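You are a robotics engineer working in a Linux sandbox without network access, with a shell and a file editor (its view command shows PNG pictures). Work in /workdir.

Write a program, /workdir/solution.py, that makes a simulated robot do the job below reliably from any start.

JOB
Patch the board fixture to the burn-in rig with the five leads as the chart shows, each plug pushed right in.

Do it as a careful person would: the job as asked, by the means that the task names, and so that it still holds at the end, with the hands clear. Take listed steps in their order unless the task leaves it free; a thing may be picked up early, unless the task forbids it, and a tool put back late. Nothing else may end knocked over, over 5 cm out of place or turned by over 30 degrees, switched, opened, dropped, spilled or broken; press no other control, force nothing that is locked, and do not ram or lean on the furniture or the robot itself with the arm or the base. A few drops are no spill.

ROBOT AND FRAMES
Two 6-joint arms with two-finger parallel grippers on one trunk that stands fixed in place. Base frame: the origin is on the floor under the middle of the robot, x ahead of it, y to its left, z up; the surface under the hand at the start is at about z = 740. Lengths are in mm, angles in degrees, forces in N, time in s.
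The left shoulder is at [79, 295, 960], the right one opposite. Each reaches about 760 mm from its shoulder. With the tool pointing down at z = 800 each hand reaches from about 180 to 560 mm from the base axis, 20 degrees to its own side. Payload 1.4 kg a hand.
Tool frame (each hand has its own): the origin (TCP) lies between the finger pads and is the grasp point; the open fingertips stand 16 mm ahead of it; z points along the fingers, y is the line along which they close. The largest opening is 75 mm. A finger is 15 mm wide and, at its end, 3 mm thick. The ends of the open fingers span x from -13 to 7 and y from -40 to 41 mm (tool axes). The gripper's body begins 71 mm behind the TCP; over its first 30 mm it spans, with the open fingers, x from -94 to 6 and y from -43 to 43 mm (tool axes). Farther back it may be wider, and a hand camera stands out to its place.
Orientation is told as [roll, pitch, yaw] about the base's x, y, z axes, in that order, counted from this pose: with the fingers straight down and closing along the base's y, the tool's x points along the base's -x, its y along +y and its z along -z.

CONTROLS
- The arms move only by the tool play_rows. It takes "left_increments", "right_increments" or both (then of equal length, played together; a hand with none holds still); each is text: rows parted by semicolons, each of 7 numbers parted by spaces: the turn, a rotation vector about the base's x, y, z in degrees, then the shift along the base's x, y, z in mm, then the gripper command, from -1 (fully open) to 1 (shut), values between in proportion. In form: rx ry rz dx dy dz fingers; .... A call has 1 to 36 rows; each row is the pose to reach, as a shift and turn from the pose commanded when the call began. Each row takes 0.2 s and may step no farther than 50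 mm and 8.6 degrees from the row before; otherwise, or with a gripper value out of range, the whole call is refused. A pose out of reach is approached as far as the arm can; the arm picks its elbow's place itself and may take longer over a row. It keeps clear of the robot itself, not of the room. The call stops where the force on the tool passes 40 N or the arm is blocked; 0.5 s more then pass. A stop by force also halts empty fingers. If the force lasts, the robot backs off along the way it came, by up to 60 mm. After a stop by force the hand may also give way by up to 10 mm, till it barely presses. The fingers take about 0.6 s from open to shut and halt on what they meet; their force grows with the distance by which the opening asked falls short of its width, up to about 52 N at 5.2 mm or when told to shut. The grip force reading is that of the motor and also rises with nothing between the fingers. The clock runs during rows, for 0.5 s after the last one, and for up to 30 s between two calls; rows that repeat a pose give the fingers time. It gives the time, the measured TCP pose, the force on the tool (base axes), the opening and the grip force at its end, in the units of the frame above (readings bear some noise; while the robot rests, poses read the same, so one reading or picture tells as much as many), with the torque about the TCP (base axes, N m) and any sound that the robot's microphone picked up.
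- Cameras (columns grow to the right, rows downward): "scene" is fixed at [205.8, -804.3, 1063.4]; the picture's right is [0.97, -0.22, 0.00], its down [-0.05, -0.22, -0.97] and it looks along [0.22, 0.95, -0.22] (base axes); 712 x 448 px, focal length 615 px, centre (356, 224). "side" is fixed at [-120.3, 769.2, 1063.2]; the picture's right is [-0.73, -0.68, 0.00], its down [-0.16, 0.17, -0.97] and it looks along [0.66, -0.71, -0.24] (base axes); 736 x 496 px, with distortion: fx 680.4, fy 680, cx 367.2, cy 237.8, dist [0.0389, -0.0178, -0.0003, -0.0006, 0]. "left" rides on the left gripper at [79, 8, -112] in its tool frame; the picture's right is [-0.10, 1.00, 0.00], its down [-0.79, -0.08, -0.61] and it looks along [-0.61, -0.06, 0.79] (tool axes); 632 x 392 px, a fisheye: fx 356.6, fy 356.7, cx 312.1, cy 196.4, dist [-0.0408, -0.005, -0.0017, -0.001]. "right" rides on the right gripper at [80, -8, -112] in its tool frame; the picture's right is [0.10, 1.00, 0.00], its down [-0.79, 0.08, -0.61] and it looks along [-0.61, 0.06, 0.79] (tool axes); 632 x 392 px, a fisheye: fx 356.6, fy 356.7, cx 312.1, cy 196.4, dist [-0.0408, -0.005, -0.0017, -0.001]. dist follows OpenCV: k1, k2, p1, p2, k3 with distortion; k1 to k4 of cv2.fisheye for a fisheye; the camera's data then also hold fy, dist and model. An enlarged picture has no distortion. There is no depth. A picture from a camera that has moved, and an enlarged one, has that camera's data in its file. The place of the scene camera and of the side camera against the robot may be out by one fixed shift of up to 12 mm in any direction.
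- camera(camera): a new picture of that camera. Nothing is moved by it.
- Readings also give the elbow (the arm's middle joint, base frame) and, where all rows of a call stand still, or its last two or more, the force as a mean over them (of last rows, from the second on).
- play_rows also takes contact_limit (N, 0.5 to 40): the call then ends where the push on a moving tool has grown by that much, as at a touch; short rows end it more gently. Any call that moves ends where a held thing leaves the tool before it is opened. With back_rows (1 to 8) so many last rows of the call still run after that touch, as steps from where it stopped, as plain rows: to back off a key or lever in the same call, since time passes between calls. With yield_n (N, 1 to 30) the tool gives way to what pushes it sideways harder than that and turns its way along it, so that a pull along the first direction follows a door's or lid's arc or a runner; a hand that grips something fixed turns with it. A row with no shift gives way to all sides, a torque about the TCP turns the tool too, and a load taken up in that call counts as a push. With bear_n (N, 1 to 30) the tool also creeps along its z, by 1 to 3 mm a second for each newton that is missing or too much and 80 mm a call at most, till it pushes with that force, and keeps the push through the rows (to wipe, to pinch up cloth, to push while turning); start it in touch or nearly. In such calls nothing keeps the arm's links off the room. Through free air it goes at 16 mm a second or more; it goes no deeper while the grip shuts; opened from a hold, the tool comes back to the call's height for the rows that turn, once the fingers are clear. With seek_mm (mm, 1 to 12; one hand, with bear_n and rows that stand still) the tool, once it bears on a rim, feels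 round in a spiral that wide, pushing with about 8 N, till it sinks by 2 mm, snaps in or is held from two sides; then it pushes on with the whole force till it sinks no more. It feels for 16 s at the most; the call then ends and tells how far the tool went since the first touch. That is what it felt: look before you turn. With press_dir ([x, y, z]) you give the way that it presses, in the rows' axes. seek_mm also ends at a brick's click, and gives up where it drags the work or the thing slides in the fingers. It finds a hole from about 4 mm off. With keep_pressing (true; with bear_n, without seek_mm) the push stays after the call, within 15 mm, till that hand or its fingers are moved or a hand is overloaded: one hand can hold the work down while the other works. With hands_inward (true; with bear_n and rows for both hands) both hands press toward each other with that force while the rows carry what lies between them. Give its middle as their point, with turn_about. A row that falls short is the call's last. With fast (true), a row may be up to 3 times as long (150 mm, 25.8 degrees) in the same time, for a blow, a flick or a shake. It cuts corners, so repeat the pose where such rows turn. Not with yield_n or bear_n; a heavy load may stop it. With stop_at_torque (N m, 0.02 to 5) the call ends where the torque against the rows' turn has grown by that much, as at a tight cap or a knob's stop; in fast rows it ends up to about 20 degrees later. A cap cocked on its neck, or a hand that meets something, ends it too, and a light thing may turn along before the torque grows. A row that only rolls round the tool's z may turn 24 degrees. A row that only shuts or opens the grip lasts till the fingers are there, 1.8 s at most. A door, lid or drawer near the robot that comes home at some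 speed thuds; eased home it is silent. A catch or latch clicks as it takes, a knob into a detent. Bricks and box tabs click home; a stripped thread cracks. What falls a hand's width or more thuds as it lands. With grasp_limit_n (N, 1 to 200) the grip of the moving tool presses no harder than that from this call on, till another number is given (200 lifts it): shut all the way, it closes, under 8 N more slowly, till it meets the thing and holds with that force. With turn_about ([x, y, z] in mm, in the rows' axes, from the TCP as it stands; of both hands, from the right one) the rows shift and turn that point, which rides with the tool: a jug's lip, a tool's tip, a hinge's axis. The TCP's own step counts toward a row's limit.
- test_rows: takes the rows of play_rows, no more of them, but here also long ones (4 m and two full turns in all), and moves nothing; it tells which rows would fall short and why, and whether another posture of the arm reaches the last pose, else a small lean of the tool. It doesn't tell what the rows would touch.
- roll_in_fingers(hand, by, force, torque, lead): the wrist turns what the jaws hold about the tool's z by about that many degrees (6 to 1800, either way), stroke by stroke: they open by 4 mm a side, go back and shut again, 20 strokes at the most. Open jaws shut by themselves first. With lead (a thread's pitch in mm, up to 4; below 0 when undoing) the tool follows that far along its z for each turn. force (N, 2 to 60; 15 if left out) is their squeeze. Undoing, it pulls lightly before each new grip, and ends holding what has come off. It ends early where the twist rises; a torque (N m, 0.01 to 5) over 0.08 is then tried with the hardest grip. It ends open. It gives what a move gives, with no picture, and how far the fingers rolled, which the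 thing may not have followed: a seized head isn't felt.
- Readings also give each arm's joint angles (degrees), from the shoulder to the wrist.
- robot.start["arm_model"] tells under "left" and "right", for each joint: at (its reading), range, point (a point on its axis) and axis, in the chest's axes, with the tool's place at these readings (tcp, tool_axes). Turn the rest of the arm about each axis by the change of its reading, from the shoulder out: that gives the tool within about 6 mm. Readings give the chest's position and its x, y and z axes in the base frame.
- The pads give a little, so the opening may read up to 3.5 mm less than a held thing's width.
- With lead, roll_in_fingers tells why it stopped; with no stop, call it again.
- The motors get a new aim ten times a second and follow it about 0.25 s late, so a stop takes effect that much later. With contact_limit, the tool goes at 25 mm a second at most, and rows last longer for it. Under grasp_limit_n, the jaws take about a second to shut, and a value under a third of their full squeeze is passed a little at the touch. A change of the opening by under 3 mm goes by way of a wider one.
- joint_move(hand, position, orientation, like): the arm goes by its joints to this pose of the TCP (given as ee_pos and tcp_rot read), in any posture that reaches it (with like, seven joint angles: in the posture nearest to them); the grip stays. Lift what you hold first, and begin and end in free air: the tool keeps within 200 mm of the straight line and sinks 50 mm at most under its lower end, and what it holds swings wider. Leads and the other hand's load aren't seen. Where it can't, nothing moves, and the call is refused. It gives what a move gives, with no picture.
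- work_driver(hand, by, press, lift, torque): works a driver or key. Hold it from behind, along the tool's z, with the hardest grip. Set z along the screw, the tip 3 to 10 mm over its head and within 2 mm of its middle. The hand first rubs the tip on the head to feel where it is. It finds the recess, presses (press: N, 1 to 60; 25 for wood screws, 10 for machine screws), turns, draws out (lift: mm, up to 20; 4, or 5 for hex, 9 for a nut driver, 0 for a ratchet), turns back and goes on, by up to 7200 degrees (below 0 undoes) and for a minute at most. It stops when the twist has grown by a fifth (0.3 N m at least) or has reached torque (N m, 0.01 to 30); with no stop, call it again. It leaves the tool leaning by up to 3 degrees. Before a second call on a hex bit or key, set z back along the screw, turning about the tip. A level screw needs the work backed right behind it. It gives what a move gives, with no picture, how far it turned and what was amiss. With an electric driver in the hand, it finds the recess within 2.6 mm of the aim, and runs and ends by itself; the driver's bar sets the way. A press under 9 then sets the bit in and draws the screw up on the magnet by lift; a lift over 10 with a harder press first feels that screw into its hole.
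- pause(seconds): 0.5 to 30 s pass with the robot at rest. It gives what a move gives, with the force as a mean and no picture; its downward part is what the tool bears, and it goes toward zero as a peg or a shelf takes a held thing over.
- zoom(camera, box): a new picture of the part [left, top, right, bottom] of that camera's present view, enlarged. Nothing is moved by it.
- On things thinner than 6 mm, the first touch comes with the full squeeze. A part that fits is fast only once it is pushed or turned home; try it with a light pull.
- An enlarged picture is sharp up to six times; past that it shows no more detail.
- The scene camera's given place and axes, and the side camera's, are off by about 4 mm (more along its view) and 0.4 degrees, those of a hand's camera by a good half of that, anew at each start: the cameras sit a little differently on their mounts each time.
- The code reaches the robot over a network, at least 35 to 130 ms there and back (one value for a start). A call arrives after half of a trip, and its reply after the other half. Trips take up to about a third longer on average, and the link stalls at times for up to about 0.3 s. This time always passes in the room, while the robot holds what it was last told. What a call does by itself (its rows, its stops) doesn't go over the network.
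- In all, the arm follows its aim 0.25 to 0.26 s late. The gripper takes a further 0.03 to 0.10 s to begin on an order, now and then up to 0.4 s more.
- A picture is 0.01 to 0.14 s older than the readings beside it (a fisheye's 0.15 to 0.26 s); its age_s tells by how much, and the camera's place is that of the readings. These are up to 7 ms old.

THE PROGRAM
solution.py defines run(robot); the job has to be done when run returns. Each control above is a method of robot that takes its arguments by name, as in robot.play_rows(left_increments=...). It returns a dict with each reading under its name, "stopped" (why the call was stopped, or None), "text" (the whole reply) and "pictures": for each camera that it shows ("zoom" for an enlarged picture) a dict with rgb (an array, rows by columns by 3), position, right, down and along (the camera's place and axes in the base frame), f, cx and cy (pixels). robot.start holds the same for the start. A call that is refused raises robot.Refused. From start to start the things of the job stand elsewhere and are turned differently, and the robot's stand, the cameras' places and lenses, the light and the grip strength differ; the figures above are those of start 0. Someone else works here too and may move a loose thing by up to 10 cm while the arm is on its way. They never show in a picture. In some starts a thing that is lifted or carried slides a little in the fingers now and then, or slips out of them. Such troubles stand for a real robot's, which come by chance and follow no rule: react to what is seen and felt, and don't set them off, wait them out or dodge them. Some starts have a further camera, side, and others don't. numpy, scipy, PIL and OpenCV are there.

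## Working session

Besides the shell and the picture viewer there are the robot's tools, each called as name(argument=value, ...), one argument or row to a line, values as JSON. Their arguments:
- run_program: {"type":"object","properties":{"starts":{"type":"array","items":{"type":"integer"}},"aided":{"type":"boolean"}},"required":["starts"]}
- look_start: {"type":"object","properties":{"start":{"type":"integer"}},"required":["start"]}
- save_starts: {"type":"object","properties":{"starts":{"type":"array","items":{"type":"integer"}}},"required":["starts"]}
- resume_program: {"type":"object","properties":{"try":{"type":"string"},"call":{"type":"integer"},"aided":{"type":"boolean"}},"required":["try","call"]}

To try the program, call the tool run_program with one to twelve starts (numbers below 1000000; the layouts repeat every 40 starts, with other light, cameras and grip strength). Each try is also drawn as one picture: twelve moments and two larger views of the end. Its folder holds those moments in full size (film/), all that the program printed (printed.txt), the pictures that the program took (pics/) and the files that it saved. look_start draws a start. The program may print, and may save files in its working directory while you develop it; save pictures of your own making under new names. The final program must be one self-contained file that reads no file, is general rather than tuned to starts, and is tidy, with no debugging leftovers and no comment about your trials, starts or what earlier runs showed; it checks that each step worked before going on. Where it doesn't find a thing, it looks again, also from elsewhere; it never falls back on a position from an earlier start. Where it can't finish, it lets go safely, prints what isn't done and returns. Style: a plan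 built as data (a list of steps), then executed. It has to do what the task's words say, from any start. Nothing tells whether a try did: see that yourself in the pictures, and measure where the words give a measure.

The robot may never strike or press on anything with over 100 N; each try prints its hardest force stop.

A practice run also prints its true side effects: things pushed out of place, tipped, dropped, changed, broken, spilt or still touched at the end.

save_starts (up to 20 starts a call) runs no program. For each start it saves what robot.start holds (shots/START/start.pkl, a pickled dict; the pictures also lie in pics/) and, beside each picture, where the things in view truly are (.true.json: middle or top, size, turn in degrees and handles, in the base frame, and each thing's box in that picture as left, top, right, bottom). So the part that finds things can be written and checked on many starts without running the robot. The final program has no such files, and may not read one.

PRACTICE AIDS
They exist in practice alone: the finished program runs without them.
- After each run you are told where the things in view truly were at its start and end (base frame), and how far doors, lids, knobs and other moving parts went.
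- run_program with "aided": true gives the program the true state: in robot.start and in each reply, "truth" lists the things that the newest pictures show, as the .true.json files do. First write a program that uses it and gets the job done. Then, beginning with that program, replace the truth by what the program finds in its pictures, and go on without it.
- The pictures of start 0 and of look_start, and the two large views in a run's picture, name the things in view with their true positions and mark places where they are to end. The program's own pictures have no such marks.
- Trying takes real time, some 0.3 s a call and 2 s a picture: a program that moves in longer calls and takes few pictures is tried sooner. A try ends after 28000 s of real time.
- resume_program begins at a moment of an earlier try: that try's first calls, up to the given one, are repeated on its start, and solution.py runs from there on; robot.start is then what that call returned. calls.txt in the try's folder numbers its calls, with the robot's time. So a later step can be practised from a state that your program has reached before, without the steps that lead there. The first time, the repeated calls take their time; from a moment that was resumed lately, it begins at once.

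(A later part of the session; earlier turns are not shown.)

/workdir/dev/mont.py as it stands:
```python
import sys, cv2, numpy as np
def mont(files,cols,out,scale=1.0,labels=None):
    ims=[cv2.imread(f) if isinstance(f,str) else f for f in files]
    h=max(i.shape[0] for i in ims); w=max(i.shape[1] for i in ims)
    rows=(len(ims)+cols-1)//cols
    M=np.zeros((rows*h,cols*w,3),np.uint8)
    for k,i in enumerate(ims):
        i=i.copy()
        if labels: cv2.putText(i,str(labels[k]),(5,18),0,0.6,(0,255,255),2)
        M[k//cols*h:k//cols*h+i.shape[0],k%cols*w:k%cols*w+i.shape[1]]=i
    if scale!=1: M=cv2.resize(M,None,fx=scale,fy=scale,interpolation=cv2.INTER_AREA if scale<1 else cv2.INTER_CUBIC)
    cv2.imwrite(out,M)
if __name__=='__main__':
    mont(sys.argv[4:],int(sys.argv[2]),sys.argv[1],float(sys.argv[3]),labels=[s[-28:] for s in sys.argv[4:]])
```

```bash
cd /workdir; cat src/i_job.py | sed -n 291,540p; cat src/j_run.py
```

```text
                if not self.holders():
                    arm = self.pick(lead.colour)
                    if not (last or holds_well(arm)):
                        self.lay_handier(arm)
                    if arm.plug:
                        self.body.travel({arm: arm.aimed.moved(100 * UP)})
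        elif not all(holds_well(self.hands[end]) for end in lead.open_ends()):
            self.unplug(lead, *lead.seated)

    def unplug(self, lead, end):
        """Draws the one seated plug out again, so that the other one can be taken anew."""
        for other in self.holders():
            self.body.move(other, self.waiting(lead, 60))
        arm = self.regrip(lead, end)
        joints = arm.reach(arm.pose.moved(8 * UP), arm.joints)
        self.body.play({arm: [arm.pushing(joints, arm.plug.p, force * UP) for force in range(16)]}, pressing=True)
        lead.seated.clear()
        self.body.move(arm, arm.pose.moved(70 * UP), step=15)

    def regrip(self, lead, end):
        """Takes hold of a plug that stands in its socket."""
        arm, yaw = self.hands[end], self.approach_yaw(lead, end)
        plug = Pose(self.panels[end].socket(lead.sockets[end]) + Plug.FRONT * UP, plug_axes(-UP, level(yaw + 90)))
        arm.opening = 26
        self.body.travel({arm: grasp(plug, level(yaw + 90)).moved(150 * UP - 70 * level(yaw))})
        self.take_standing(arm, plug, ((50, 35, 10), (25, 12, 6), (0, 0, 4)), Plug.ABOVE_PANEL)
        return arm

    # ---- getting both plugs into the hands

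    @staticmethod
    def hanging_pose(arm):
        """The tool's pose for letting the lead hang in front of the other hand."""
        axes = slanted(-115 * arm.side, -20)
        axes = rot(-65 * arm.side * axes @ held_pose(SLANT).R[:, 2]) @ axes
        bow = axes @ (held_pose(SLANT).R[:, 2] - arm.plug.R[:, 2]) * 55
        return Pose([350 - bow[0] / 2, arm.side * 110, 1200 - bow[2] / 2], axes)

    @staticmethod
    def hanging_end(tool, plug):
        """Where the free plug comes to hang."""
        return (tool @ plug).out(-60 * UP) + [15, 0, -317]

    def carrying(self, middle=0.0):
        return {arm: upright(held_pose(SLANT), np.array([370, middle + arm.side * 85, 1000]), -30 * arm.side)
                for arm in self.arms}

    def share(self, lead):
        """Take the plugs of the {} lead in both hands"""
        for _ in range(4):
            if lead.seated or all(map(holds_well, self.arms)):
                return
            top = max(self.holders(), key=holds_well)
            self.hang(top)
            self.take_hanging(top)
        raise Trouble("the plugs could not be taken properly")

    @staticmethod
    def facing(point, yaw):
        """The tool's pose for a look at a hanging plug."""
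        return Pose(point - 125 * level(yaw) + 60 * UP, slanted(yaw, SLANT))

    def stretching(self, top):
        """Poses at which the other hand holds its plug in line with the cable, slack and taut, and near plumb."""
        low, options = self.body.other(top), []
        angle, root = held_angle(low), (self.hanging_pose(top) @ top.plug).out(-35 * UP)
        for yaw, more in itertools.product(range(60, 111, 10), (5, 15, 25)):
            across = level(yaw * top.side + 90)
            axes = plug_axes(rot((max(abs(angle) - 60, 0) + more) * across) @ -UP, across)
            poses = [grasp(Pose(root + length * axes[:, 2], axes), np.sign(angle) * across, angle)
                     for length in (TAUT - 55, TAUT)]
            options.append((min(20, *map(low.room, poses)) - more / 4 - yaw / 100, poses))
        return max(options, key=lambda option: option[0])[1]

    def hang(self, top):
        """Lets the lead hang from this hand alone. A bend stays in the cable, so it is drawn straight first."""
        body, low, hang = self.body, self.body.other(top), self.hanging_pose(top)
        ready = self.facing(self.hanging_end(hang, top.plug), 95 * top.side).moved([-30, -top.side * 70, 30])
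        if low.plug:
            slack, taut = self.stretching(top)
            body.together(self.carrying())
            body.travel({top: hang, low: slack})
            body.move(low, taut, step=8)
            body.fingers(low, 50)
            body.travel({low: taut.moved(-70 * taut.R[:, 2])}, {low: ready.moved([0, -top.side * 60, 40])})
        else:
            # The free plug trails along in front of the fixture and comes down from above the seated leads.
            aside = np.clip(top.side * top.pose.p[1] - 60, 0, 150)
            if top.pose.p[2] < 1030:
                body.travel({top: Pose([310 + aside / 2, top.side * (110 + 1.3 * aside), 1030], slanted(0, 10))})
            body.travel({top: hang.moved([aside / 5, top.side * max(aside, 100), 50]), low: ready})
            body.move(top, hang, step=15)

    def take_hanging(self, top):
        """Takes the free plug; if it hangs aslant toward the hand, the lead is turned first."""
        low, middle, turned = self.body.other(top), self.hanging_end(top.pose, top.plug), 0
        poses = {turn: swung(top.aimed, np.r_[0, 0, 0, turn * UP], middle) for turn in range(0, -61 * top.side, -20 * top.side)}
        turns = [turn for turn in poses if turn == 0 or top.room(poses[turn]) > 6]
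        for last in (False, False, True):
            middle, pin = self.find_hanging(low, middle)
            best = max(turns, key=lambda turn: self.choose_side(low, middle, rot(0.8 * (turn - turned) * UP) @ pin)[0]
                       - abs(turn - turned) / 10)
            if last or best == turned:
                break
            self.body.move(top, poses[best])
            turned = best
        worth, plug = self.choose_side(low, middle, pin)
        if worth < 0:
            raise Trouble("the plug hangs out of reach")
        if norm(unrot(self.before(plug, 0, 0).R @ low.pose.R.T)) > 30:
            self.body.travel({low: self.before(plug, 100, 50)})
        self.take_standing(low, plug, ((55, 25, 16), (25, 8, 6), (0, 0, 4)))

    def find_hanging(self, arm, middle):
        """The middle and the pin's direction of a plug that hangs about here, from two looks that agree."""
        arm.opening, sights = 30, []
        for yaw in (95, 50, 72, 28, 105):
            self.body.travel({arm: self.facing(middle, -yaw * arm.side)})
            self.body.call("pause", seconds=1.5)
            with contextlib.suppress(Trouble):
                sights.append(self.sight_standing(arm, Pose(middle, plug_axes(-UP, level(0))), 40, HANGING_SEARCHES))
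            for pair in itertools.combinations(sights, 2):
                if agree(*pair):
                    return seen_middle(pair), seen_axis(sum(plug.R[:, 2] for plug, _ in pair), pair)
        raise Trouble("the hanging plug was not found")

    def choose_side(self, arm, middle, pin):
        """How handy the best side of a hanging plug is (below 0: not at all), and the plug's pose with x toward it.

        The gripper's body has to keep off the cable, or it pushes the plug away.
        """
        cable, options = np.linspace(middle - 45 * pin, middle + 200 * UP - 15 * pin, 40), []
        for yaw in range(15, 104, 8):
            plug = Pose(middle, plug_axes(pin, level(90 - yaw * arm.side)))
            tools = self.before(plug, 0, 0), self.before(plug, 55, 25)
            outside = np.maximum(np.abs(tools[0].into(cable) - [-44, 0, -154]) - [50, 46, 83], 0)
            gap, lowest = np.linalg.norm(outside, axis=1).min(), tools[0].out(HAND_POINTS)[:, 2].min()
            worth = min(gap - 2, 12, lowest - 815, *(3 * (arm.room(tool) - 6) for tool in tools))
            options.append((worth - abs(yaw - 55) / 20, plug))
        return max(options, key=lambda option: option[0])

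    # ---- plugging in

    def approach_yaw(self, lead, end):
        """The heading of the hand at a socket: from its own side, as its reach allows."""
        arm, socket = self.hands[end], self.panels[end].socket(lead.sockets[end])
        yaws = [heading(self.bench.fixture.pose.R[:, 0]) - arm.side * turn
                for turn in ((45, 38, 30) if end == "rig" else (20, 28, 36, 45))]
        return max(yaws, key=lambda yaw: min(15, *(arm.room(upright(held_pose(SLANT), socket + z * UP, yaw))
                                                   for z in (-18, 60))))

    def waiting(self, lead, height):
        """Where the fixture's hand keeps its plug while the other hand is at the rig."""
        arm, fixture = self.hands["fixture"], self.bench.fixture.pose
        across = fixture.into(self.bench.rig.socket(lead.sockets["rig"]))[1] + arm.side * 60
        return upright(held_pose(SLANT), fixture.out([-45, across, height]), self.approach_yaw(lead, "fixture"))

    def check_grip(self, arm):
        """Has the other hand look from the side how the plug leans in the fingers, which their own camera can't tell."""
        plug = arm.pose @ arm.plug
        with contextlib.suppress(Trouble):
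            sight = self.sight_standing(self.body.other(arm), plug, 16, [(range(-20, 21, 4), (0,))], Plug.FORE)
            pin = arm.pose.R.T @ seen_axis(plug.R[:, 2], [sight])
            turn = heading(pin[::-2]) - held_angle(arm)
            if abs(turn) > 4:
                arm.plug = Pose(arm.plug.p, rot([0, turn, 0]) @ arm.plug.R)
        if not holds_well(arm):
            raise Trouble("the plug has turned in the fingers")

    def connect_rig(self, lead):
        """Plug the {} lead into the rig"""
        if "rig" not in lead.seated:
            arm, socket = self.hands["rig"], self.bench.rig.socket(lead.sockets["rig"])
            self.body.together(self.carrying((socket[1] + self.waiting(lead, 0).p[1]) / 6))
            for holder in self.arms:
                self.check_grip(holder)
            self.body.together(*({arm: upright(arm.plug, socket + height * UP, self.approach_yaw(lead, "rig")),
                                  self.hands["fixture"]: self.waiting(lead, height)} for height in (165, 48)))
            self.seat(lead, "rig")

    def connect_fixture(self, lead):
        """Plug the {} lead into the fixture"""
        if "fixture" not in lead.seated:
            arm, panel = self.hands["fixture"], self.bench.fixture
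            before = panel.socket(lead.sockets["fixture"]) + panel.pose.R @ [-45, 0, 50]
            self.body.move(arm, upright(arm.plug, before, self.approach_yaw(lead, "fixture")))
            self.seat(lead, "fixture")

    def seat(self, lead, end):
        arm = self.hands[end]
        Insertion(self.body, arm, self.panels[end], lead.sockets[end], self.approach_yaw(lead, end)).run()
        lead.seated.add(end)
        self.release(arm)

    # ---- letting go

    def release(self, arm):
        self.body.play({arm: [arm.reach(arm.pose, arm.joints)] * 3})
        self.body.fingers(arm, 26)
        self.withdraw(arm)

    def withdraw(self, arm):
        """Backs an empty hand out along its fingers and parks it, going under a raised hand and over the boxes."""
        tool = arm.aimed
        if tool.p[2] < 915:
            self.body.move(arm, tool.moved(-45 * tool.R[:, 2]), step=12)
        if self.body.other(arm).pose.p[2] > 1100 and arm.side * tool.p[1] < 200:
            self.body.travel({arm: Pose([300, arm.side * 230, 950], slanted(-60 * arm.side, SLANT))})
        elif tool.p[2] < 860:
            self.body.travel({arm: tool.moved(-105 * tool.R[:, 2] + 60 * UP)})
        self.park(arm)

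    def recover(self):
        """Brings about a state from which the steps can go on."""
        for arm in self.arms:
            with contextlib.suppress(Trouble):
                if not arm.plug:
                    self.withdraw(arm)
                elif arm.pose.p[2] < 860:
                    self.body.travel({arm: arm.aimed.moved(45 * UP)})
        self.body.find_aims()

    def put_down(self, lead):
        """Put down what is still held of the {} lead"""
        for arm in self.holders():
            if lead.seated:
                low = upright(held_pose(SLANT), self.bench.fixture.pose.out([-40, 0, 12]), -20 * arm.side)
                self.body.travel({arm: low.moved(80 * UP)}, {arm: low})
            elif len(self.holders()) == 2:
                self.body.together(self.carrying())
            else:
                plug, grip = self.places[arm]
                low, behind = self.over(plug, grip, 20), -level(heading(plug.R[:, 2]))
                stations = [low.moved(height * (UP + 0.4 * behind)) for height in (320, 200, 100, 40)]
                self.body.travel({arm: Pose([330, arm.side * 200, 1120], slanted(0, 30))},
                                 *({arm: pose} for pose in stations if arm.room(pose) > 0))
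                self.body.move(arm, low, step=12)
            self.release(arm)

    def let_go(self, lead):
        """Let go of the {} lead"""
        for arm in self.holders():
            self.release(arm)
# ---------------------------------------------------------------- the plan

def execute(job, plan):
    """Runs a plan: a list of (steps, their arguments, attempts). After a trouble the steps begin again."""
    for steps, arguments, attempts in plan:
        for _ in range(attempts):
            try:
                for step in steps:
                    step(*arguments)
                break
            except Trouble as trouble:
                print(step.__doc__.format(*(lead.colour for lead in arguments)) + ":", trouble)
                with contextlib.suppress(Trouble):
                    job.recover()


def run(robot):
    job = Job(robot)
    execute(job, [((job.survey, job.read), (), 3)])
    patch = (job.fetch, job.share, job.connect_rig, job.connect_fixture)
    stages = ((patch, 4), ((job.put_down,), 2), ((job.let_go,), 2))
    # A lead that resists is laid down and taken up afresh, and once more after all the others.
    plan = [(steps, (lead,), attempts) for rounds in (3, 2) for lead in job.leads for steps, attempts in rounds * stages]
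    execute(job, plan)
    missing = [f"the {lead.colour} lead's plug at the {end}" for lead in job.leads for end in lead.open_ends()]
    if missing or not job.leads:
        print("Not done:", ", ".join(missing) or "no lead is patched")
    else:
        print("All leads are patched as the chart shows.")
```

```bash
cd /workdir; cat src/b_arm.py; cat src/h_insert.py
```

```text
# ---------------------------------------------------------------- arms

JOINT_STIFFNESS = np.array([80.0, 80.0, 80.0, 10.0, 10.0, 10.0])   # N m per radian
SHAKE = np.array([0.45, 0.75, -0.95, 1.1, -0.85, 0.7])             # degrees lost to friction
WIDE_OPEN, NARROWEST_HOLD = 75.0, 9.3
STAND_FRONT, STAND_TOP = 160.0, 885.0
# Points of the gripper's body, of the wrist and of the camera, in the tool.
HAND_POINTS = np.array([[x, y, -71] for x in (6, -44, -94) for y in (-43, 0, 43)]
                       + [[x, y, -190] for x in (0, -88) for y in (-40, 40)]
                       + [[x, y, z] for x in (65, 92) for y in (-20, 20) for z in (-100, -125)]
                       + [[x, y, -20] for x in (6, -32) for y in (-24, 24)])


class Arm:
    """Kinematics of one arm, its last readings and the pose it was last told."""

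    REAL_JOINTS = [0, 1, 3, 4, 5, 6]
    # Errors in degrees: six joint offsets, and sag per N m of the large and the wrist joints.
    ERROR_PRIOR = np.r_[np.zeros(6), 0.1, 0.3]
    ERROR_SPREAD = np.r_[[2.5] * 6, 0.04, 0.15]

    def __init__(self, start, name):
        model = start["arm_model"][name]
        chest = Pose(start["chest position"], np.array(start["chest axes"]).T)
        self.name, self.side = name, 1 if name == "left" else -1
        self.zero = np.array(model["at"])[self.REAL_JOINTS]
        self.limits = np.array(model["range"])[self.REAL_JOINTS]
        self.points = chest.out(model["point"])[self.REAL_JOINTS]
        self.axes = unit(np.array(model["axis"])[self.REAL_JOINTS] @ chest.R.T)
        tool_axes = Rotation.from_matrix(np.array(model["tool_axes"]).T).as_matrix()
        self.home = chest @ Pose(model["tcp"], tool_axes)
        self.wrist = self.home.into(self.points[5]) * [1, 1, 0] + self.home.into(self.points[4]) * UP
        self.limits[2, 0] += 18     # keeps the elbow from stretching out
        self.read(start)
        self.aim, self.opening = self.joints, WIDE_OPEN
        self.fisheye = View(start["pictures"][name])
        self.mount = self.told_mount = self.told.inverse() @ self.fisheye.told
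        self.errors, self.droop = self.ERROR_PRIOR.copy(), np.zeros(6)
        self.plug = None    # the pose in the tool of the plug that the hand holds
        self.misses = 0     # how often it has failed to go in with this grip

    def read(self, reply):
        turn = Rotation.from_euler("xyz", reply[self.name + "_tcp_rot"], degrees=True)
        self.told = Pose(reply[self.name + "_ee_pos"], turn.as_matrix() @ TOOL_DOWN)
        self.joints = self.solve(self.told, np.array(reply[self.name + "_joint angles"])[self.REAL_JOINTS])[0]
        self.width = reply[self.name + "_width"]
        self.force = np.array(reply.get(self.name + "_mean force", reply[self.name + "_ft_force"]))

    def chain(self, joints):
        """The tool's pose, and a point and the axis of each joint."""
        R, t, points, axes = np.eye(3), np.zeros(3), [], []
        for point, axis, angle in zip(self.points, self.axes, joints - self.zero):
            points.append(R @ point + t)
            axes.append(R @ axis)
            R = R @ rot(axis * angle)
            t = points[-1] - R @ point
        return Pose(t, R) @ self.home, np.array(points), np.array(axes)

    def tool(self, joints):
        return self.chain(joints)[0]

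    def margin(self, joints):
        return min((joints - self.limits[:, 0]).min(), (self.limits[:, 1] - joints).min())

    def solve(self, pose, joints=None):
        """Joint angles for a pose and the room left to the nearest limit (below 0: no reach)."""
        if joints is None:
            yaw = heading(pose.out(self.wrist) - self.points[0])
            pitch, swing, roll = Rotation.from_matrix(rot([0, 0, -yaw]) @ pose.R @ TOOL_DOWN).as_euler("YXZ", True)
            joints = [-self.side * yaw, 20, 100, wrap(pitch + 60), 90 + self.side * swing, self.side * roll]
        joints = np.array(joints, float)
        for _ in range(40):
            tool, points, axes = self.chain(joints)
            miss = np.r_[pose.p - tool.p, 200 * np.radians(unrot(pose.R @ tool.R.T))]
            if norm(miss) < 0.03:
                return joints, self.margin(joints)
            jac = np.c_[np.cross(axes, tool.p - points), 200 * axes].T
            step = np.degrees(np.linalg.solve(jac.T @ jac + 30 * np.eye(6), jac.T @ miss))
            joints += step * min(1, 25 / max(np.abs(step).max(), 1e-9))
        return joints, -norm(miss)

    def weight_torques(self, joints):
        """Rough torques of the links' weight, in two columns: large joints and wrist joints."""
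        tool, points, axes = self.chain(joints)
        loads = ((1, 14, points[1:3].mean(0)), (2, 10, points[2:4].mean(0)), (4, 7, points[4]),
                 (5, 9, tool.out([-44, 0, -110])))
        torques = np.zeros(6)
        for last, weight, centre in loads:
            torques[:last + 1] -= weight * np.cross(axes, centre - points)[:last + 1, 2] / 1000
        return torques[:, None] * np.repeat(np.eye(2), 3, 0)

    def bend(self, joints):
        """How far the joints truly stand from their readings."""
        return self.errors[:6] + self.weight_torques(joints) @ self.errors[6:]

    def true_tool(self, joints):
        return self.tool(joints + self.bend(joints))

    def room(self, pose):
        """With the tool truly at this pose: the degrees left to the joints' limits, or the mm to the robot's stand."""
        joints, room = self.solve(pose)
        if room < -5:
            return room
        joints = joints - self.bend(joints)
        x, _, z = self.tool(joints).out(HAND_POINTS).T
        return min(self.margin(joints), np.maximum(x - STAND_FRONT, z - STAND_TOP).min())

    def reach(self, pose, near):
        """The aim at which the tool truly rests at this pose."""
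        joints, room = self.solve(pose, near)
        aim = joints - self.bend(joints) - self.droop
        if room < -5 or self.margin(aim) < 0:
            raise Trouble(f"the {self.name} hand cannot reach {pose.p.round()}")
        return aim

    def roughly(self, pose):
        """An aim for a pose in free air, drawn in and turned as far as the joints need to be at ease."""
        inward = unit((self.points[0] - pose.p) * [1, 1, 0])
        for distance in range(0, 240, 12):
            joints = self.solve(pose.moved(distance * inward))[0]
            aim = joints - self.bend(joints) - self.droop
            if aim[2] > self.limits[2, 0] + 12:
                return np.clip(aim, self.limits[:, 0] + 6, self.limits[:, 1] - 6)
        raise Trouble(f"the {self.name} hand cannot reach {pose.p.round()}")

    @property
    def pose(self):
        return self.true_tool(self.joints)

    @property
    def aimed(self):
        return self.true_tool(self.aim + self.droop)

    def gripper(self):
        """Corners, in the tool, of convex pieces that cover the fingers and the gripper's body."""
        tip = np.array([[6, 0, 17], [6, 4, 17], [-13, 0, 17], [6, 10, -14], [-30, 0, -14]])
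        root = np.array([[6, 0, -14], [6, 10, -14], [-30, 0, -14], [6, 32, -71], [-94, 0, -71]])
        body = np.array([[x, y, z] for x in (8, -94) for y in (-46, 46) for z in (-66, -80)])
        return [(part + [0, self.width / 2, 0]) * [1, s, 1] for part in (tip, root) for s in (1, -1)] + [body]

    def pushing(self, joints, point, force):
        """The aim at which the soft joints make a point of the tool exert a force."""
        tool, points, axes = self.chain(joints)
        torques = np.cross(axes, tool.out(point) - points) @ force / 1000
        return joints + np.degrees(torques / JOINT_STIFFNESS)


class Body:
    """Moves the arms along joint paths and takes pictures."""

    def __init__(self, robot):
        self.robot, self.heard = robot, ""
        self.arms = [Arm(robot.start, name) for name in HANDS]

    def other(self, arm):
        return self.arms[arm is self.arms[0]]

    def _rows(self, before, after):
        """Splits a step of both arms' joints till it fits into rows."""
        for arm, a, b in zip(self.arms, before, after):
            start, end = arm.tool(a), arm.tool(b)
            if norm(end.p - start.p) > 47 or norm(unrot(end.R @ start.R.T)) > 8 or norm(b - a) > 12:
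                middle = (before + after) / 2
                return self._rows(before, middle) + self._rows(middle, after)
        return [after]

    def play(self, paths, pressing=False):
        """Plays joint paths {arm: [joints, ...]} together; an arm that is pressing may end up blocked."""
        count = max(len(path) for path in paths.values())
        full = [[arm.aim] + list(paths.get(arm, [])) for arm in self.arms]
        steps = np.array([path + path[-1:] * (count + 1 - len(path)) for path in full]).swapaxes(0, 1)
        rows = [row for a, b in zip(steps, steps[1:]) for row in self._rows(a, b)]
        for first in range(0, len(rows), 36):
            texts = {}
            for i, arm in enumerate(self.arms):
                if arm in paths:
                    base, lines = arm.tool(arm.aim), []
                    for row in rows[first:first + 36]:
                        arm.aim, tool = row[i], arm.tool(row[i])
                        numbers = (*unrot(tool.R @ base.R.T), *(tool.p - base.p), 1 - 2 * arm.opening / WIDE_OPEN)
                        lines.append(" ".join(f"{n:.3f}" for n in numbers))
                    texts[arm.name + "_increments"] = ";".join(lines)
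            reply = self.call("play_rows", **texts)
            stopped = reply["stopped"] or next((key for key in reply if "out of reach" in key), None)
            for arm in self.arms:
                if stopped:
                    arm.aim = arm.joints
                if arm.plug and arm.width < NARROWEST_HOLD:
                    arm.plug, stopped = None, f"the {arm.name} hand lost its plug"
            if stopped and pressing and "blocked" in stopped:
                return
            if stopped:
                raise Trouble(stopped)

    def call(self, control, **arguments):
        reply = getattr(self.robot, control)(**arguments)
        for arm in self.arms:
            arm.read(reply)
        self.heard += str(reply.get("heard", ""))
        return reply

    @staticmethod
    def settling(joints, size=1.0):
        """A dying shake that works the joints' friction off."""
        return Body.shaken([joints] * 10, size * np.linspace(1.3, 0.7, 10)) + [joints, joints]

    @staticmethod
    def shaken(path, sizes):
        swings = np.array(path) + np.outer(sizes * (-1) ** np.arange(len(path)), SHAKE)
        return list(np.repeat(swings, 2, 0))

    @staticmethod
    def line(arm, *poses, step=30.0):
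        """The joint path along straight lines from the present aim through the poses."""
        start, joints, path = arm.aimed, arm.aim, []
        for pose in poses:
            count = int(start.distance(pose) / step) + 1
            for k in range(count):
                joints = arm.reach(start.toward(pose, (k + 1) / count), joints)
                path.append(joints)
            start = pose
        return path

    def move(self, arm, *poses, step=30.0, settle=False):
        path = self.line(arm, *poses, step=step)
        self.play({arm: path + (self.settling(path[-1]) if settle else path[-1:])})
        if settle:
            arm.droop += 0.45 * (np.clip(arm.joints - arm.aim, -0.8, 0.8) - arm.droop)

    def find_aims(self):
        """Learns anew which poses the resting arms have been told, as a call that fell short leaves that unsure."""
        self.play({arm: self.settling(arm.aim) for arm in self.arms})
        for arm in self.arms:
            arm.aim = arm.joints - arm.droop

    def creep(self, arm, pose):
        """Goes a short way slowly, shaking the friction off all along."""
        path = self.line(arm, pose, step=3)
        self.play({arm: self.shaken(path, 0.9) + self.settling(path[-1], 0.85)[8:]})

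    def travel(self, *stations):
        """Takes the hands through free air by their joints, to each station {arm: pose} in turn."""
        paths = {arm: [arm.aim] for station in stations for arm in station}
        for station in stations + ({}, {}):
            for arm, path in paths.items():
                path.append(arm.roughly(station[arm]) if arm in station else path[-1])
        self.play({arm: path[1:] for arm, path in paths.items()})

    def together(self, *stations, step=30.0):
        """Takes both hands along straight lines to each station {arm: pose} in turn."""
        paths, starts = {arm: [arm.aim] for arm in self.arms}, {arm: arm.aimed for arm in self.arms}
        for goals in stations:
            count = int(max(starts[arm].distance(goals[arm]) for arm in goals) / step) + 1
            for k, arm in itertools.product(range(count), self.arms):
                paths[arm].append(arm.reach(starts[arm].toward(goals[arm], (k + 1) / count), paths[arm][-1]))
            starts = goals
        self.play({arm: path[1:] + path[-1:] for arm, path in paths.items()})

    def fingers(self, arm, opening):
        arm.opening, arm.plug, arm.misses = opening, None, 0
        self.play({arm: [arm.aim] * 5})

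    def picture(self, name, box=None):
        if box is None:
            return self.robot.camera(camera=name)["pictures"][name]
        return self.robot.zoom(camera=name, box=box)["pictures"]["zoom"]

    def look(self, arm, points=None):
        """A picture of the hand's camera, enlarged round these points if there are any."""
        box, frame = None, arm.fisheye.size
        if points is not None:
            pixels = np.clip(arm.fisheye.pixels((arm.pose @ arm.mount).into(points)), 0, frame)
            half = max(np.ptp(pixels, axis=0).max() / 2, 40)
            if half < 165:
                middle = np.clip((pixels.max(0) + pixels.min(0)) / 2, half, frame - half)
                box = [int(edge) for edge in (*(middle - half), *(middle + half))]
        view = View(self.picture(arm.name, box))
        arm.joints = arm.solve(view.told @ arm.told_mount.inverse(), arm.joints)[0]
        view.pose = arm.pose @ arm.mount
        for part in arm.gripper():
            corners = view.pixels(arm.mount.into(part)).astype(np.int32)
            cv2.fillConvexPoly(view.clear, cv2.convexHull(corners), 0)
        return view


# ---------------------------------------------------------------- holding and plugging in

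SLANT = 55.0    # between the fingers and a plug that is held for plugging in


def held_pose(angle):
    """The place in the tool for a plug whose pin makes this angle with the fingers."""
    return Pose([-0.5, 0, 10 + 0.13 * abs(90 - abs(angle))], rot([0, angle, 0]))


def held_angle(arm):
    return float(np.degrees(np.arctan2(arm.plug.R[0, 2], arm.plug.R[2, 2])))


def holds_well(arm):
    """Whether the hand holds a plug so that it can push it right in."""
    if not arm.plug or arm.misses > 1:
        return False
    corner = arm.plug.into([6, 0, 16])
    return -15 < held_angle(arm) - SLANT < 9 and -6 < corner[2] < Plug.FRONT - 1 and abs(corner[0]) < 14


def grasp(plug, across, angle=SLANT):
    """The tool's pose for taking a plug with the fingers closing along across."""
    return Pose(plug.p, plug_axes(plug.R[:, 2], across)) @ held_pose(angle).inverse()


def upright(plug, tip, yaw):
    """The tool's pose at which a plug held thus points straight down with its tip here."""
    axes = slanted(yaw, SLANT)
    axes = rot(np.degrees(np.cross(axes @ plug.R[:, 2], -UP))) @ axes
    return Pose(tip - axes @ plug.out(Plug.TIP * UP), axes)


def find_in_hand(arm, view, guess, reach):
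    """The pose in the tool of the plug between the fingers, the share of it that was found and its score."""
    middle, axes = guess.p * [1, 0, 1], plug_axes(guess.R[:, 2] * [1, 0, 1], np.array([0, 1.0, 0]))
    twist = max(0.0, np.degrees(np.arcsin(min(1, (arm.width + 1.05) / 16.97))) - 45)
    poses = [arm.mount.inverse() @ Pose(middle + depth * unit(middle - arm.mount.p), axes @ rot(roll * UP))
             for depth in (-4, 0, 4) for roll in (twist, -twist)]
    pose, share, score = best_fit(view, poses, reach, (3, 3, 3, 2, 0.7, 2), Plug.ENDS)
    return arm.mount @ pose, share, score


class Insertion:
    """Guides a held plug into a socket by the hand's camera.

    The camera tells the tip's distance only roughly, so the tip is set down short of the hole
    and drawn lightly along the line of sight till it drops in.
    """

    STEPS, IN_HOLE, PINCHING, HOME = 17, -2.1, -10.6, -13.0
    # The pin's way for raking a cable aside: toward the other row of sockets, and along its own.
    RAKE = np.array([[-24, 0], [-8, 8], [0, 13], [20, 13], [40, 30], [20, 13], [0, 13], [-2, 4]])
    # Where each sweep ends, ahead of the socket and beside it, and the force on the tip.
    SWEEPS = ((8, 0, 1), (-5, 0, 1.3), (10, 0.9, 1), (-7, -0.9, 1.3), (12, 0, 1.6), (-9, 1.7, 1.3),
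              (12, -1.7, 1.3), (-11, 0, 1.6), (14, 0, 2))

    def __init__(self, body, arm, panel, index, yaw):
        self.body, self.arm, self.panel, self.socket = body, arm, panel, panel.socket(index)
        self.axes, self.slack, self.tracked = rot([0, 0, yaw]), None, False
        self.goal = upright(arm.plug, self.socket, yaw)

    def follow_plug(self, view, parts):
        """Keeps up with the plug's place in the fingers."""
        arm = self.arm
        pose, share = fit_plug(view, arm.mount.inverse() @ arm.plug, (1, 1, 1, 1, 0.3, 2), parts)
        arm.plug = arm.mount @ pose
        if share < 0.6 and parts == Plug.ENDS:
            other, better, _ = find_in_hand(arm, view, arm.plug, 12)
            if better > max(share + 0.1, 0.5):
                arm.plug = other
                if not holds_well(arm):
                    raise Trouble("the plug has slid in the fingers")

    def measure(self, in_hole=False):
        """Where the tip is from the socket's mouth: ahead, beside and above. Renews the goal."""
        arm, beside = self.arm, 45 * self.axes[:, 1]
        view = self.body.look(arm, [(arm.pose @ arm.plug).out(-36 * UP), self.socket - 8 * UP,
                                    self.socket + beside, self.socket - beside])
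        self.follow_plug(view, Plug.IN_SOCKET if in_hole else Plug.ENDS)
        told, held = view.pose, arm.mount.inverse() @ arm.plug
        guess = told @ (self.slack or Pose())
        starts, fits = [(guess, 3), (guess, 10)], []
        if in_hole:
            miss = (guess @ held).out(Plug.TIP * UP) - self.socket
            starts[1:] = [(guess.moved(depth * UP - miss), 1) for depth in (-14, -11, -8)]
        for view.pose, reach in starts:
            share = track(view, [self.panel], reach, (reach + 1, 4, reach + 1, 0.5, 0.5, 0.5), min(reach, 2))[0]
            fits.append((share, told.inverse() @ view.pose))
            if share > 0.5 and not in_hole:
                break
        share, slack = max(fits, key=lambda fit: fit[0])
        self.tracked = share > 0.5
        if self.tracked:
            self.slack = slack
        if not self.slack:
            raise Trouble("the socket is not in sight")
        plug = told @ self.slack @ held
        miss = plug.out(Plug.TIP * UP) - self.socket
        self.goal = swung(arm.pose, np.r_[-miss, np.degrees(np.cross(plug.R[:, 2], -UP))],
                          (arm.pose @ arm.plug).out(Plug.TIP * UP))
        return miss @ self.axes

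    def stroke(self, start, end, forces):
        """Takes the tip from one place to another while it presses down with these forces."""
        arm, path = self.arm, []
        for place, force in zip(np.linspace(start, end, len(forces)), forces):
            joints = arm.reach(self.goal.moved(self.axes @ place), arm.aim)
            path.append(arm.pushing(joints, arm.plug.out(Plug.TIP * UP), -force * UP))
        self.body.play({arm: self.body.shaken(path, 0.9) + path[-1:] * 2}, pressing=True)

    def approach(self, place):
        self.body.move(self.arm, *(self.goal.moved(self.axes @ place + z * UP) for z in (45, 16)), settle=True)
        self.measure()

    def rake(self, side):
        """Comes down outside any loop of cable that lies round the socket, and pushes it aside with the pin."""
        way = self.panel.inward * np.c_[self.RAKE * [1, side], np.zeros(len(self.RAKE))] @ self.panel.pose.R.T @ self.axes
        self.approach(way[0])
        way = [way[0] + 16 * UP, *(way + 3 * UP)]
        path = self.body.line(self.arm, *(self.goal.moved(self.axes @ place) for place in way), step=5)
        self.body.play({self.arm: self.body.shaken(path, 0.9)}, pressing=True)
        return way[-1]

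    def find_hole(self, start):
        """Sets the tip down and sweeps till it drops in. Gives where it then is."""
        place = np.array([-1.0, 0, -2])
        self.stroke(start, place, np.clip(np.linspace(-2, 1, self.STEPS), 0, 1))
        tip = self.measure()
        for ahead, beside, force in self.SWEEPS:
            if tip[2] < self.IN_HOLE:
                break
            start, place = place, np.array([ahead, np.clip(place[1] + 0.7 * (beside - tip[1]), -5, 5), -2])
            self.stroke(start, place, [force + (tip[2] > 1)] * self.STEPS)
            tip = self.measure()
        return tip

    def push_home(self, tip, wary):
        """Pushes ever harder till the plug snaps in, and tells whether it is right down.

        A wary push ends early where a cable may lie between the plug and the panel.
        """
        for force in (6, 8, 11, 14, 18, 22):
            home = [*tip[:2], -16]
            self.stroke(tip, home, [force] * 10)
            if "snap" in self.body.heard:
                self.stroke(home, home, [force + 3] * 4)
                break
            tip = self.measure(in_hole=True)
            if tip[2] > 2 * self.IN_HOLE or wary and force > 8 and tip[2] < self.PINCHING:
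                break
        self.stroke(home, home, [2] * 6)
        depth = self.measure(in_hole=True)[2]
        return depth < self.HOME if self.tracked else "snap" in self.body.heard and force < 14

    def run(self):
        for side, wary in ((0, True), (self.arm.side, True), (-self.arm.side, False)):
            self.body.heard = ""
            if side:
                tip = self.find_hole(self.rake(side))
            else:
                self.approach(np.zeros(3))
                tip = self.find_hole(np.array([-1.0, 0, 11]))
            if tip[2] < self.IN_HOLE and self.push_home(tip, wary):
                return
            self.stroke(tip * [1, 1, 0], tip * [1, 1, 0] + 20 * UP, np.linspace(0, -2 - 12 * ("snap" in self.body.heard), 8))
        self.arm.misses += 1
        raise Trouble("the plug did not go in")
```

```bash
cd /workdir; ls runs/044_start49 | head -20; sed -n 250,268p runs/044_start49/calls.txt | cut -c1-260; cat dev/ld.py; cat dev/v2.py
```

```text
calls.txt
ck.pkl
film
film.png
log.pkl
notes.txt
pics
printed.txt
solution.py
250 635.9 s zoom
251 639.5 s play_rows
252 639.5 s zoom
253 639.9 s zoom
254 642.8 s play_rows
255 644.4 s play_rows
256 646.1 s play_rows
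257 650.3 s play_rows
258 652.0 s play_rows
259 656.6 s play_rows
260 659.1 s play_rows
261 664.1 s play_rows
262 668.3 s play_rows
263 670.7 s play_rows
264 676.6 s play_rows
265 679.2 s play_rows
266 680.7 s play_rows
267 685.7 s play_rows
268 693.4 s play_rows
import sys,glob,json,pickle,cv2,numpy as np
np.set_printoptions(precision=2,suppress=True,linewidth=200)
def src(*names):
    return ''.join(open(f).read() for n in names for f in glob.glob('/workdir/src/%s_*.py'%n))
def loadd(f):
    d=json.load(open(f.replace('.png','.json'))); d['rgb']=cv2.imread(f)[...,::-1].copy(); return d
def loadrun(run):
    d='/workdir/runs/%s/'%run; st,log=pickle.load(open(d+'log.pkl','rb'))
    fs=[f for f in sorted(glob.glob(d+'pics/*.png'),key=lambda f:int(f.split('/')[-1].split('_')[0])) if '/000_' not in f]
    pics=[e for e in log if e[0]=='pic']; fs=fs[:-3] if 'VERDICT' in open(d+'notes.txt').read() or any('scene' in f for f in fs[-3:]) else fs; fs=fs[len(fs)-len(pics):]
    return st,log,[dict(file=f,cam=e[2],tag=e[3],arms=e[4],truth=e[5]) for f,e in zip(fs,pics)]
def draw(view,pix,ok=None,im=None):
    im=view.rgb[...,::-1].copy() if im is None else im
    for i,p in enumerate(pix):
        if np.abs(p).max()<5000: cv2.circle(im,tuple(int(v) for v in (p-.5)*16),12,(0,255,0) if ok is None or ok[i] else (0,0,255),-1,cv2.LINE_AA,4)
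    return im
from mont import mont
def view_of(p,G):
    v=G['View'](loadd(p['file'])); A=p['arms'][p['cam']]; v.pose=G['Pose'](*A['cam']); m=G['Pose'](*A['mount'])
    class X: width=A['width']
    for part in G['Arm'].gripper(X): cv2.fillConvexPoly(v.clear,cv2.convexHull(v.pixels(m.into(part)).astype(np.int32)),0)
    return v
def panels_of(st,G):
    P=G['Panel'](5,40.,1),G['Panel'](7,36.,-1)
    for p,e in zip(P,st['extra']): p.pose=G['Pose'](*e)
    return P
def loadjob(run,n,G):
    import types
    m=sys.modules['ckmod']=types.ModuleType('ckmod'); m.__dict__.update(G)
    ck=pickle.load(open('/workdir/runs/%s/ck.pkl'%run,'rb')); return pickle.loads(ck[max(k for k in ck if k<=n)])
def picn(log,pics,n):
    return pics[[e[1] for e in log if e[0]=='pic'].index(n)]
from ld import *
run=sys.argv[1]; ns=[int(x) for x in sys.argv[2].split(',')] if ',' in sys.argv[2] else range(*[int(x) for x in sys.argv[2].split(':')]); cols=int(sys.argv[3]) if len(sys.argv)>3 else 4; h=int(sys.argv[4]) if len(sys.argv)>4 else 300
st,log,pics=loadrun(run); N=[e[1] for e in log if e[0]=='pic']
S=[(n,p) for n,p in zip(N,pics) if n in ns]; ims=[cv2.imread(p['file']) for n,p in S]
ims=[cv2.resize(i,None,fx=h/i.shape[0],fy=h/i.shape[0],interpolation=cv2.INTER_AREA) for i in ims]
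rows=[]; row=[]
for (n,p),i in zip(S,ims):
    cv2.putText(i,'%d %s'%(n,p['tag']),(4,15),0,.5,(0,255,255),2)
    if sum(j.shape[1] for j in row)+i.shape[1]>cols*h: rows.append(np.hstack(row)); row=[]
    row.append(i)
rows.append(np.hstack(row)); w=max(r.shape[1] for r in rows)
cv2.imwrite('../pics/m.png',np.vstack([np.pad(r,((0,0),(0,w-r.shape[1]),(0,0))) for r in rows]))
```

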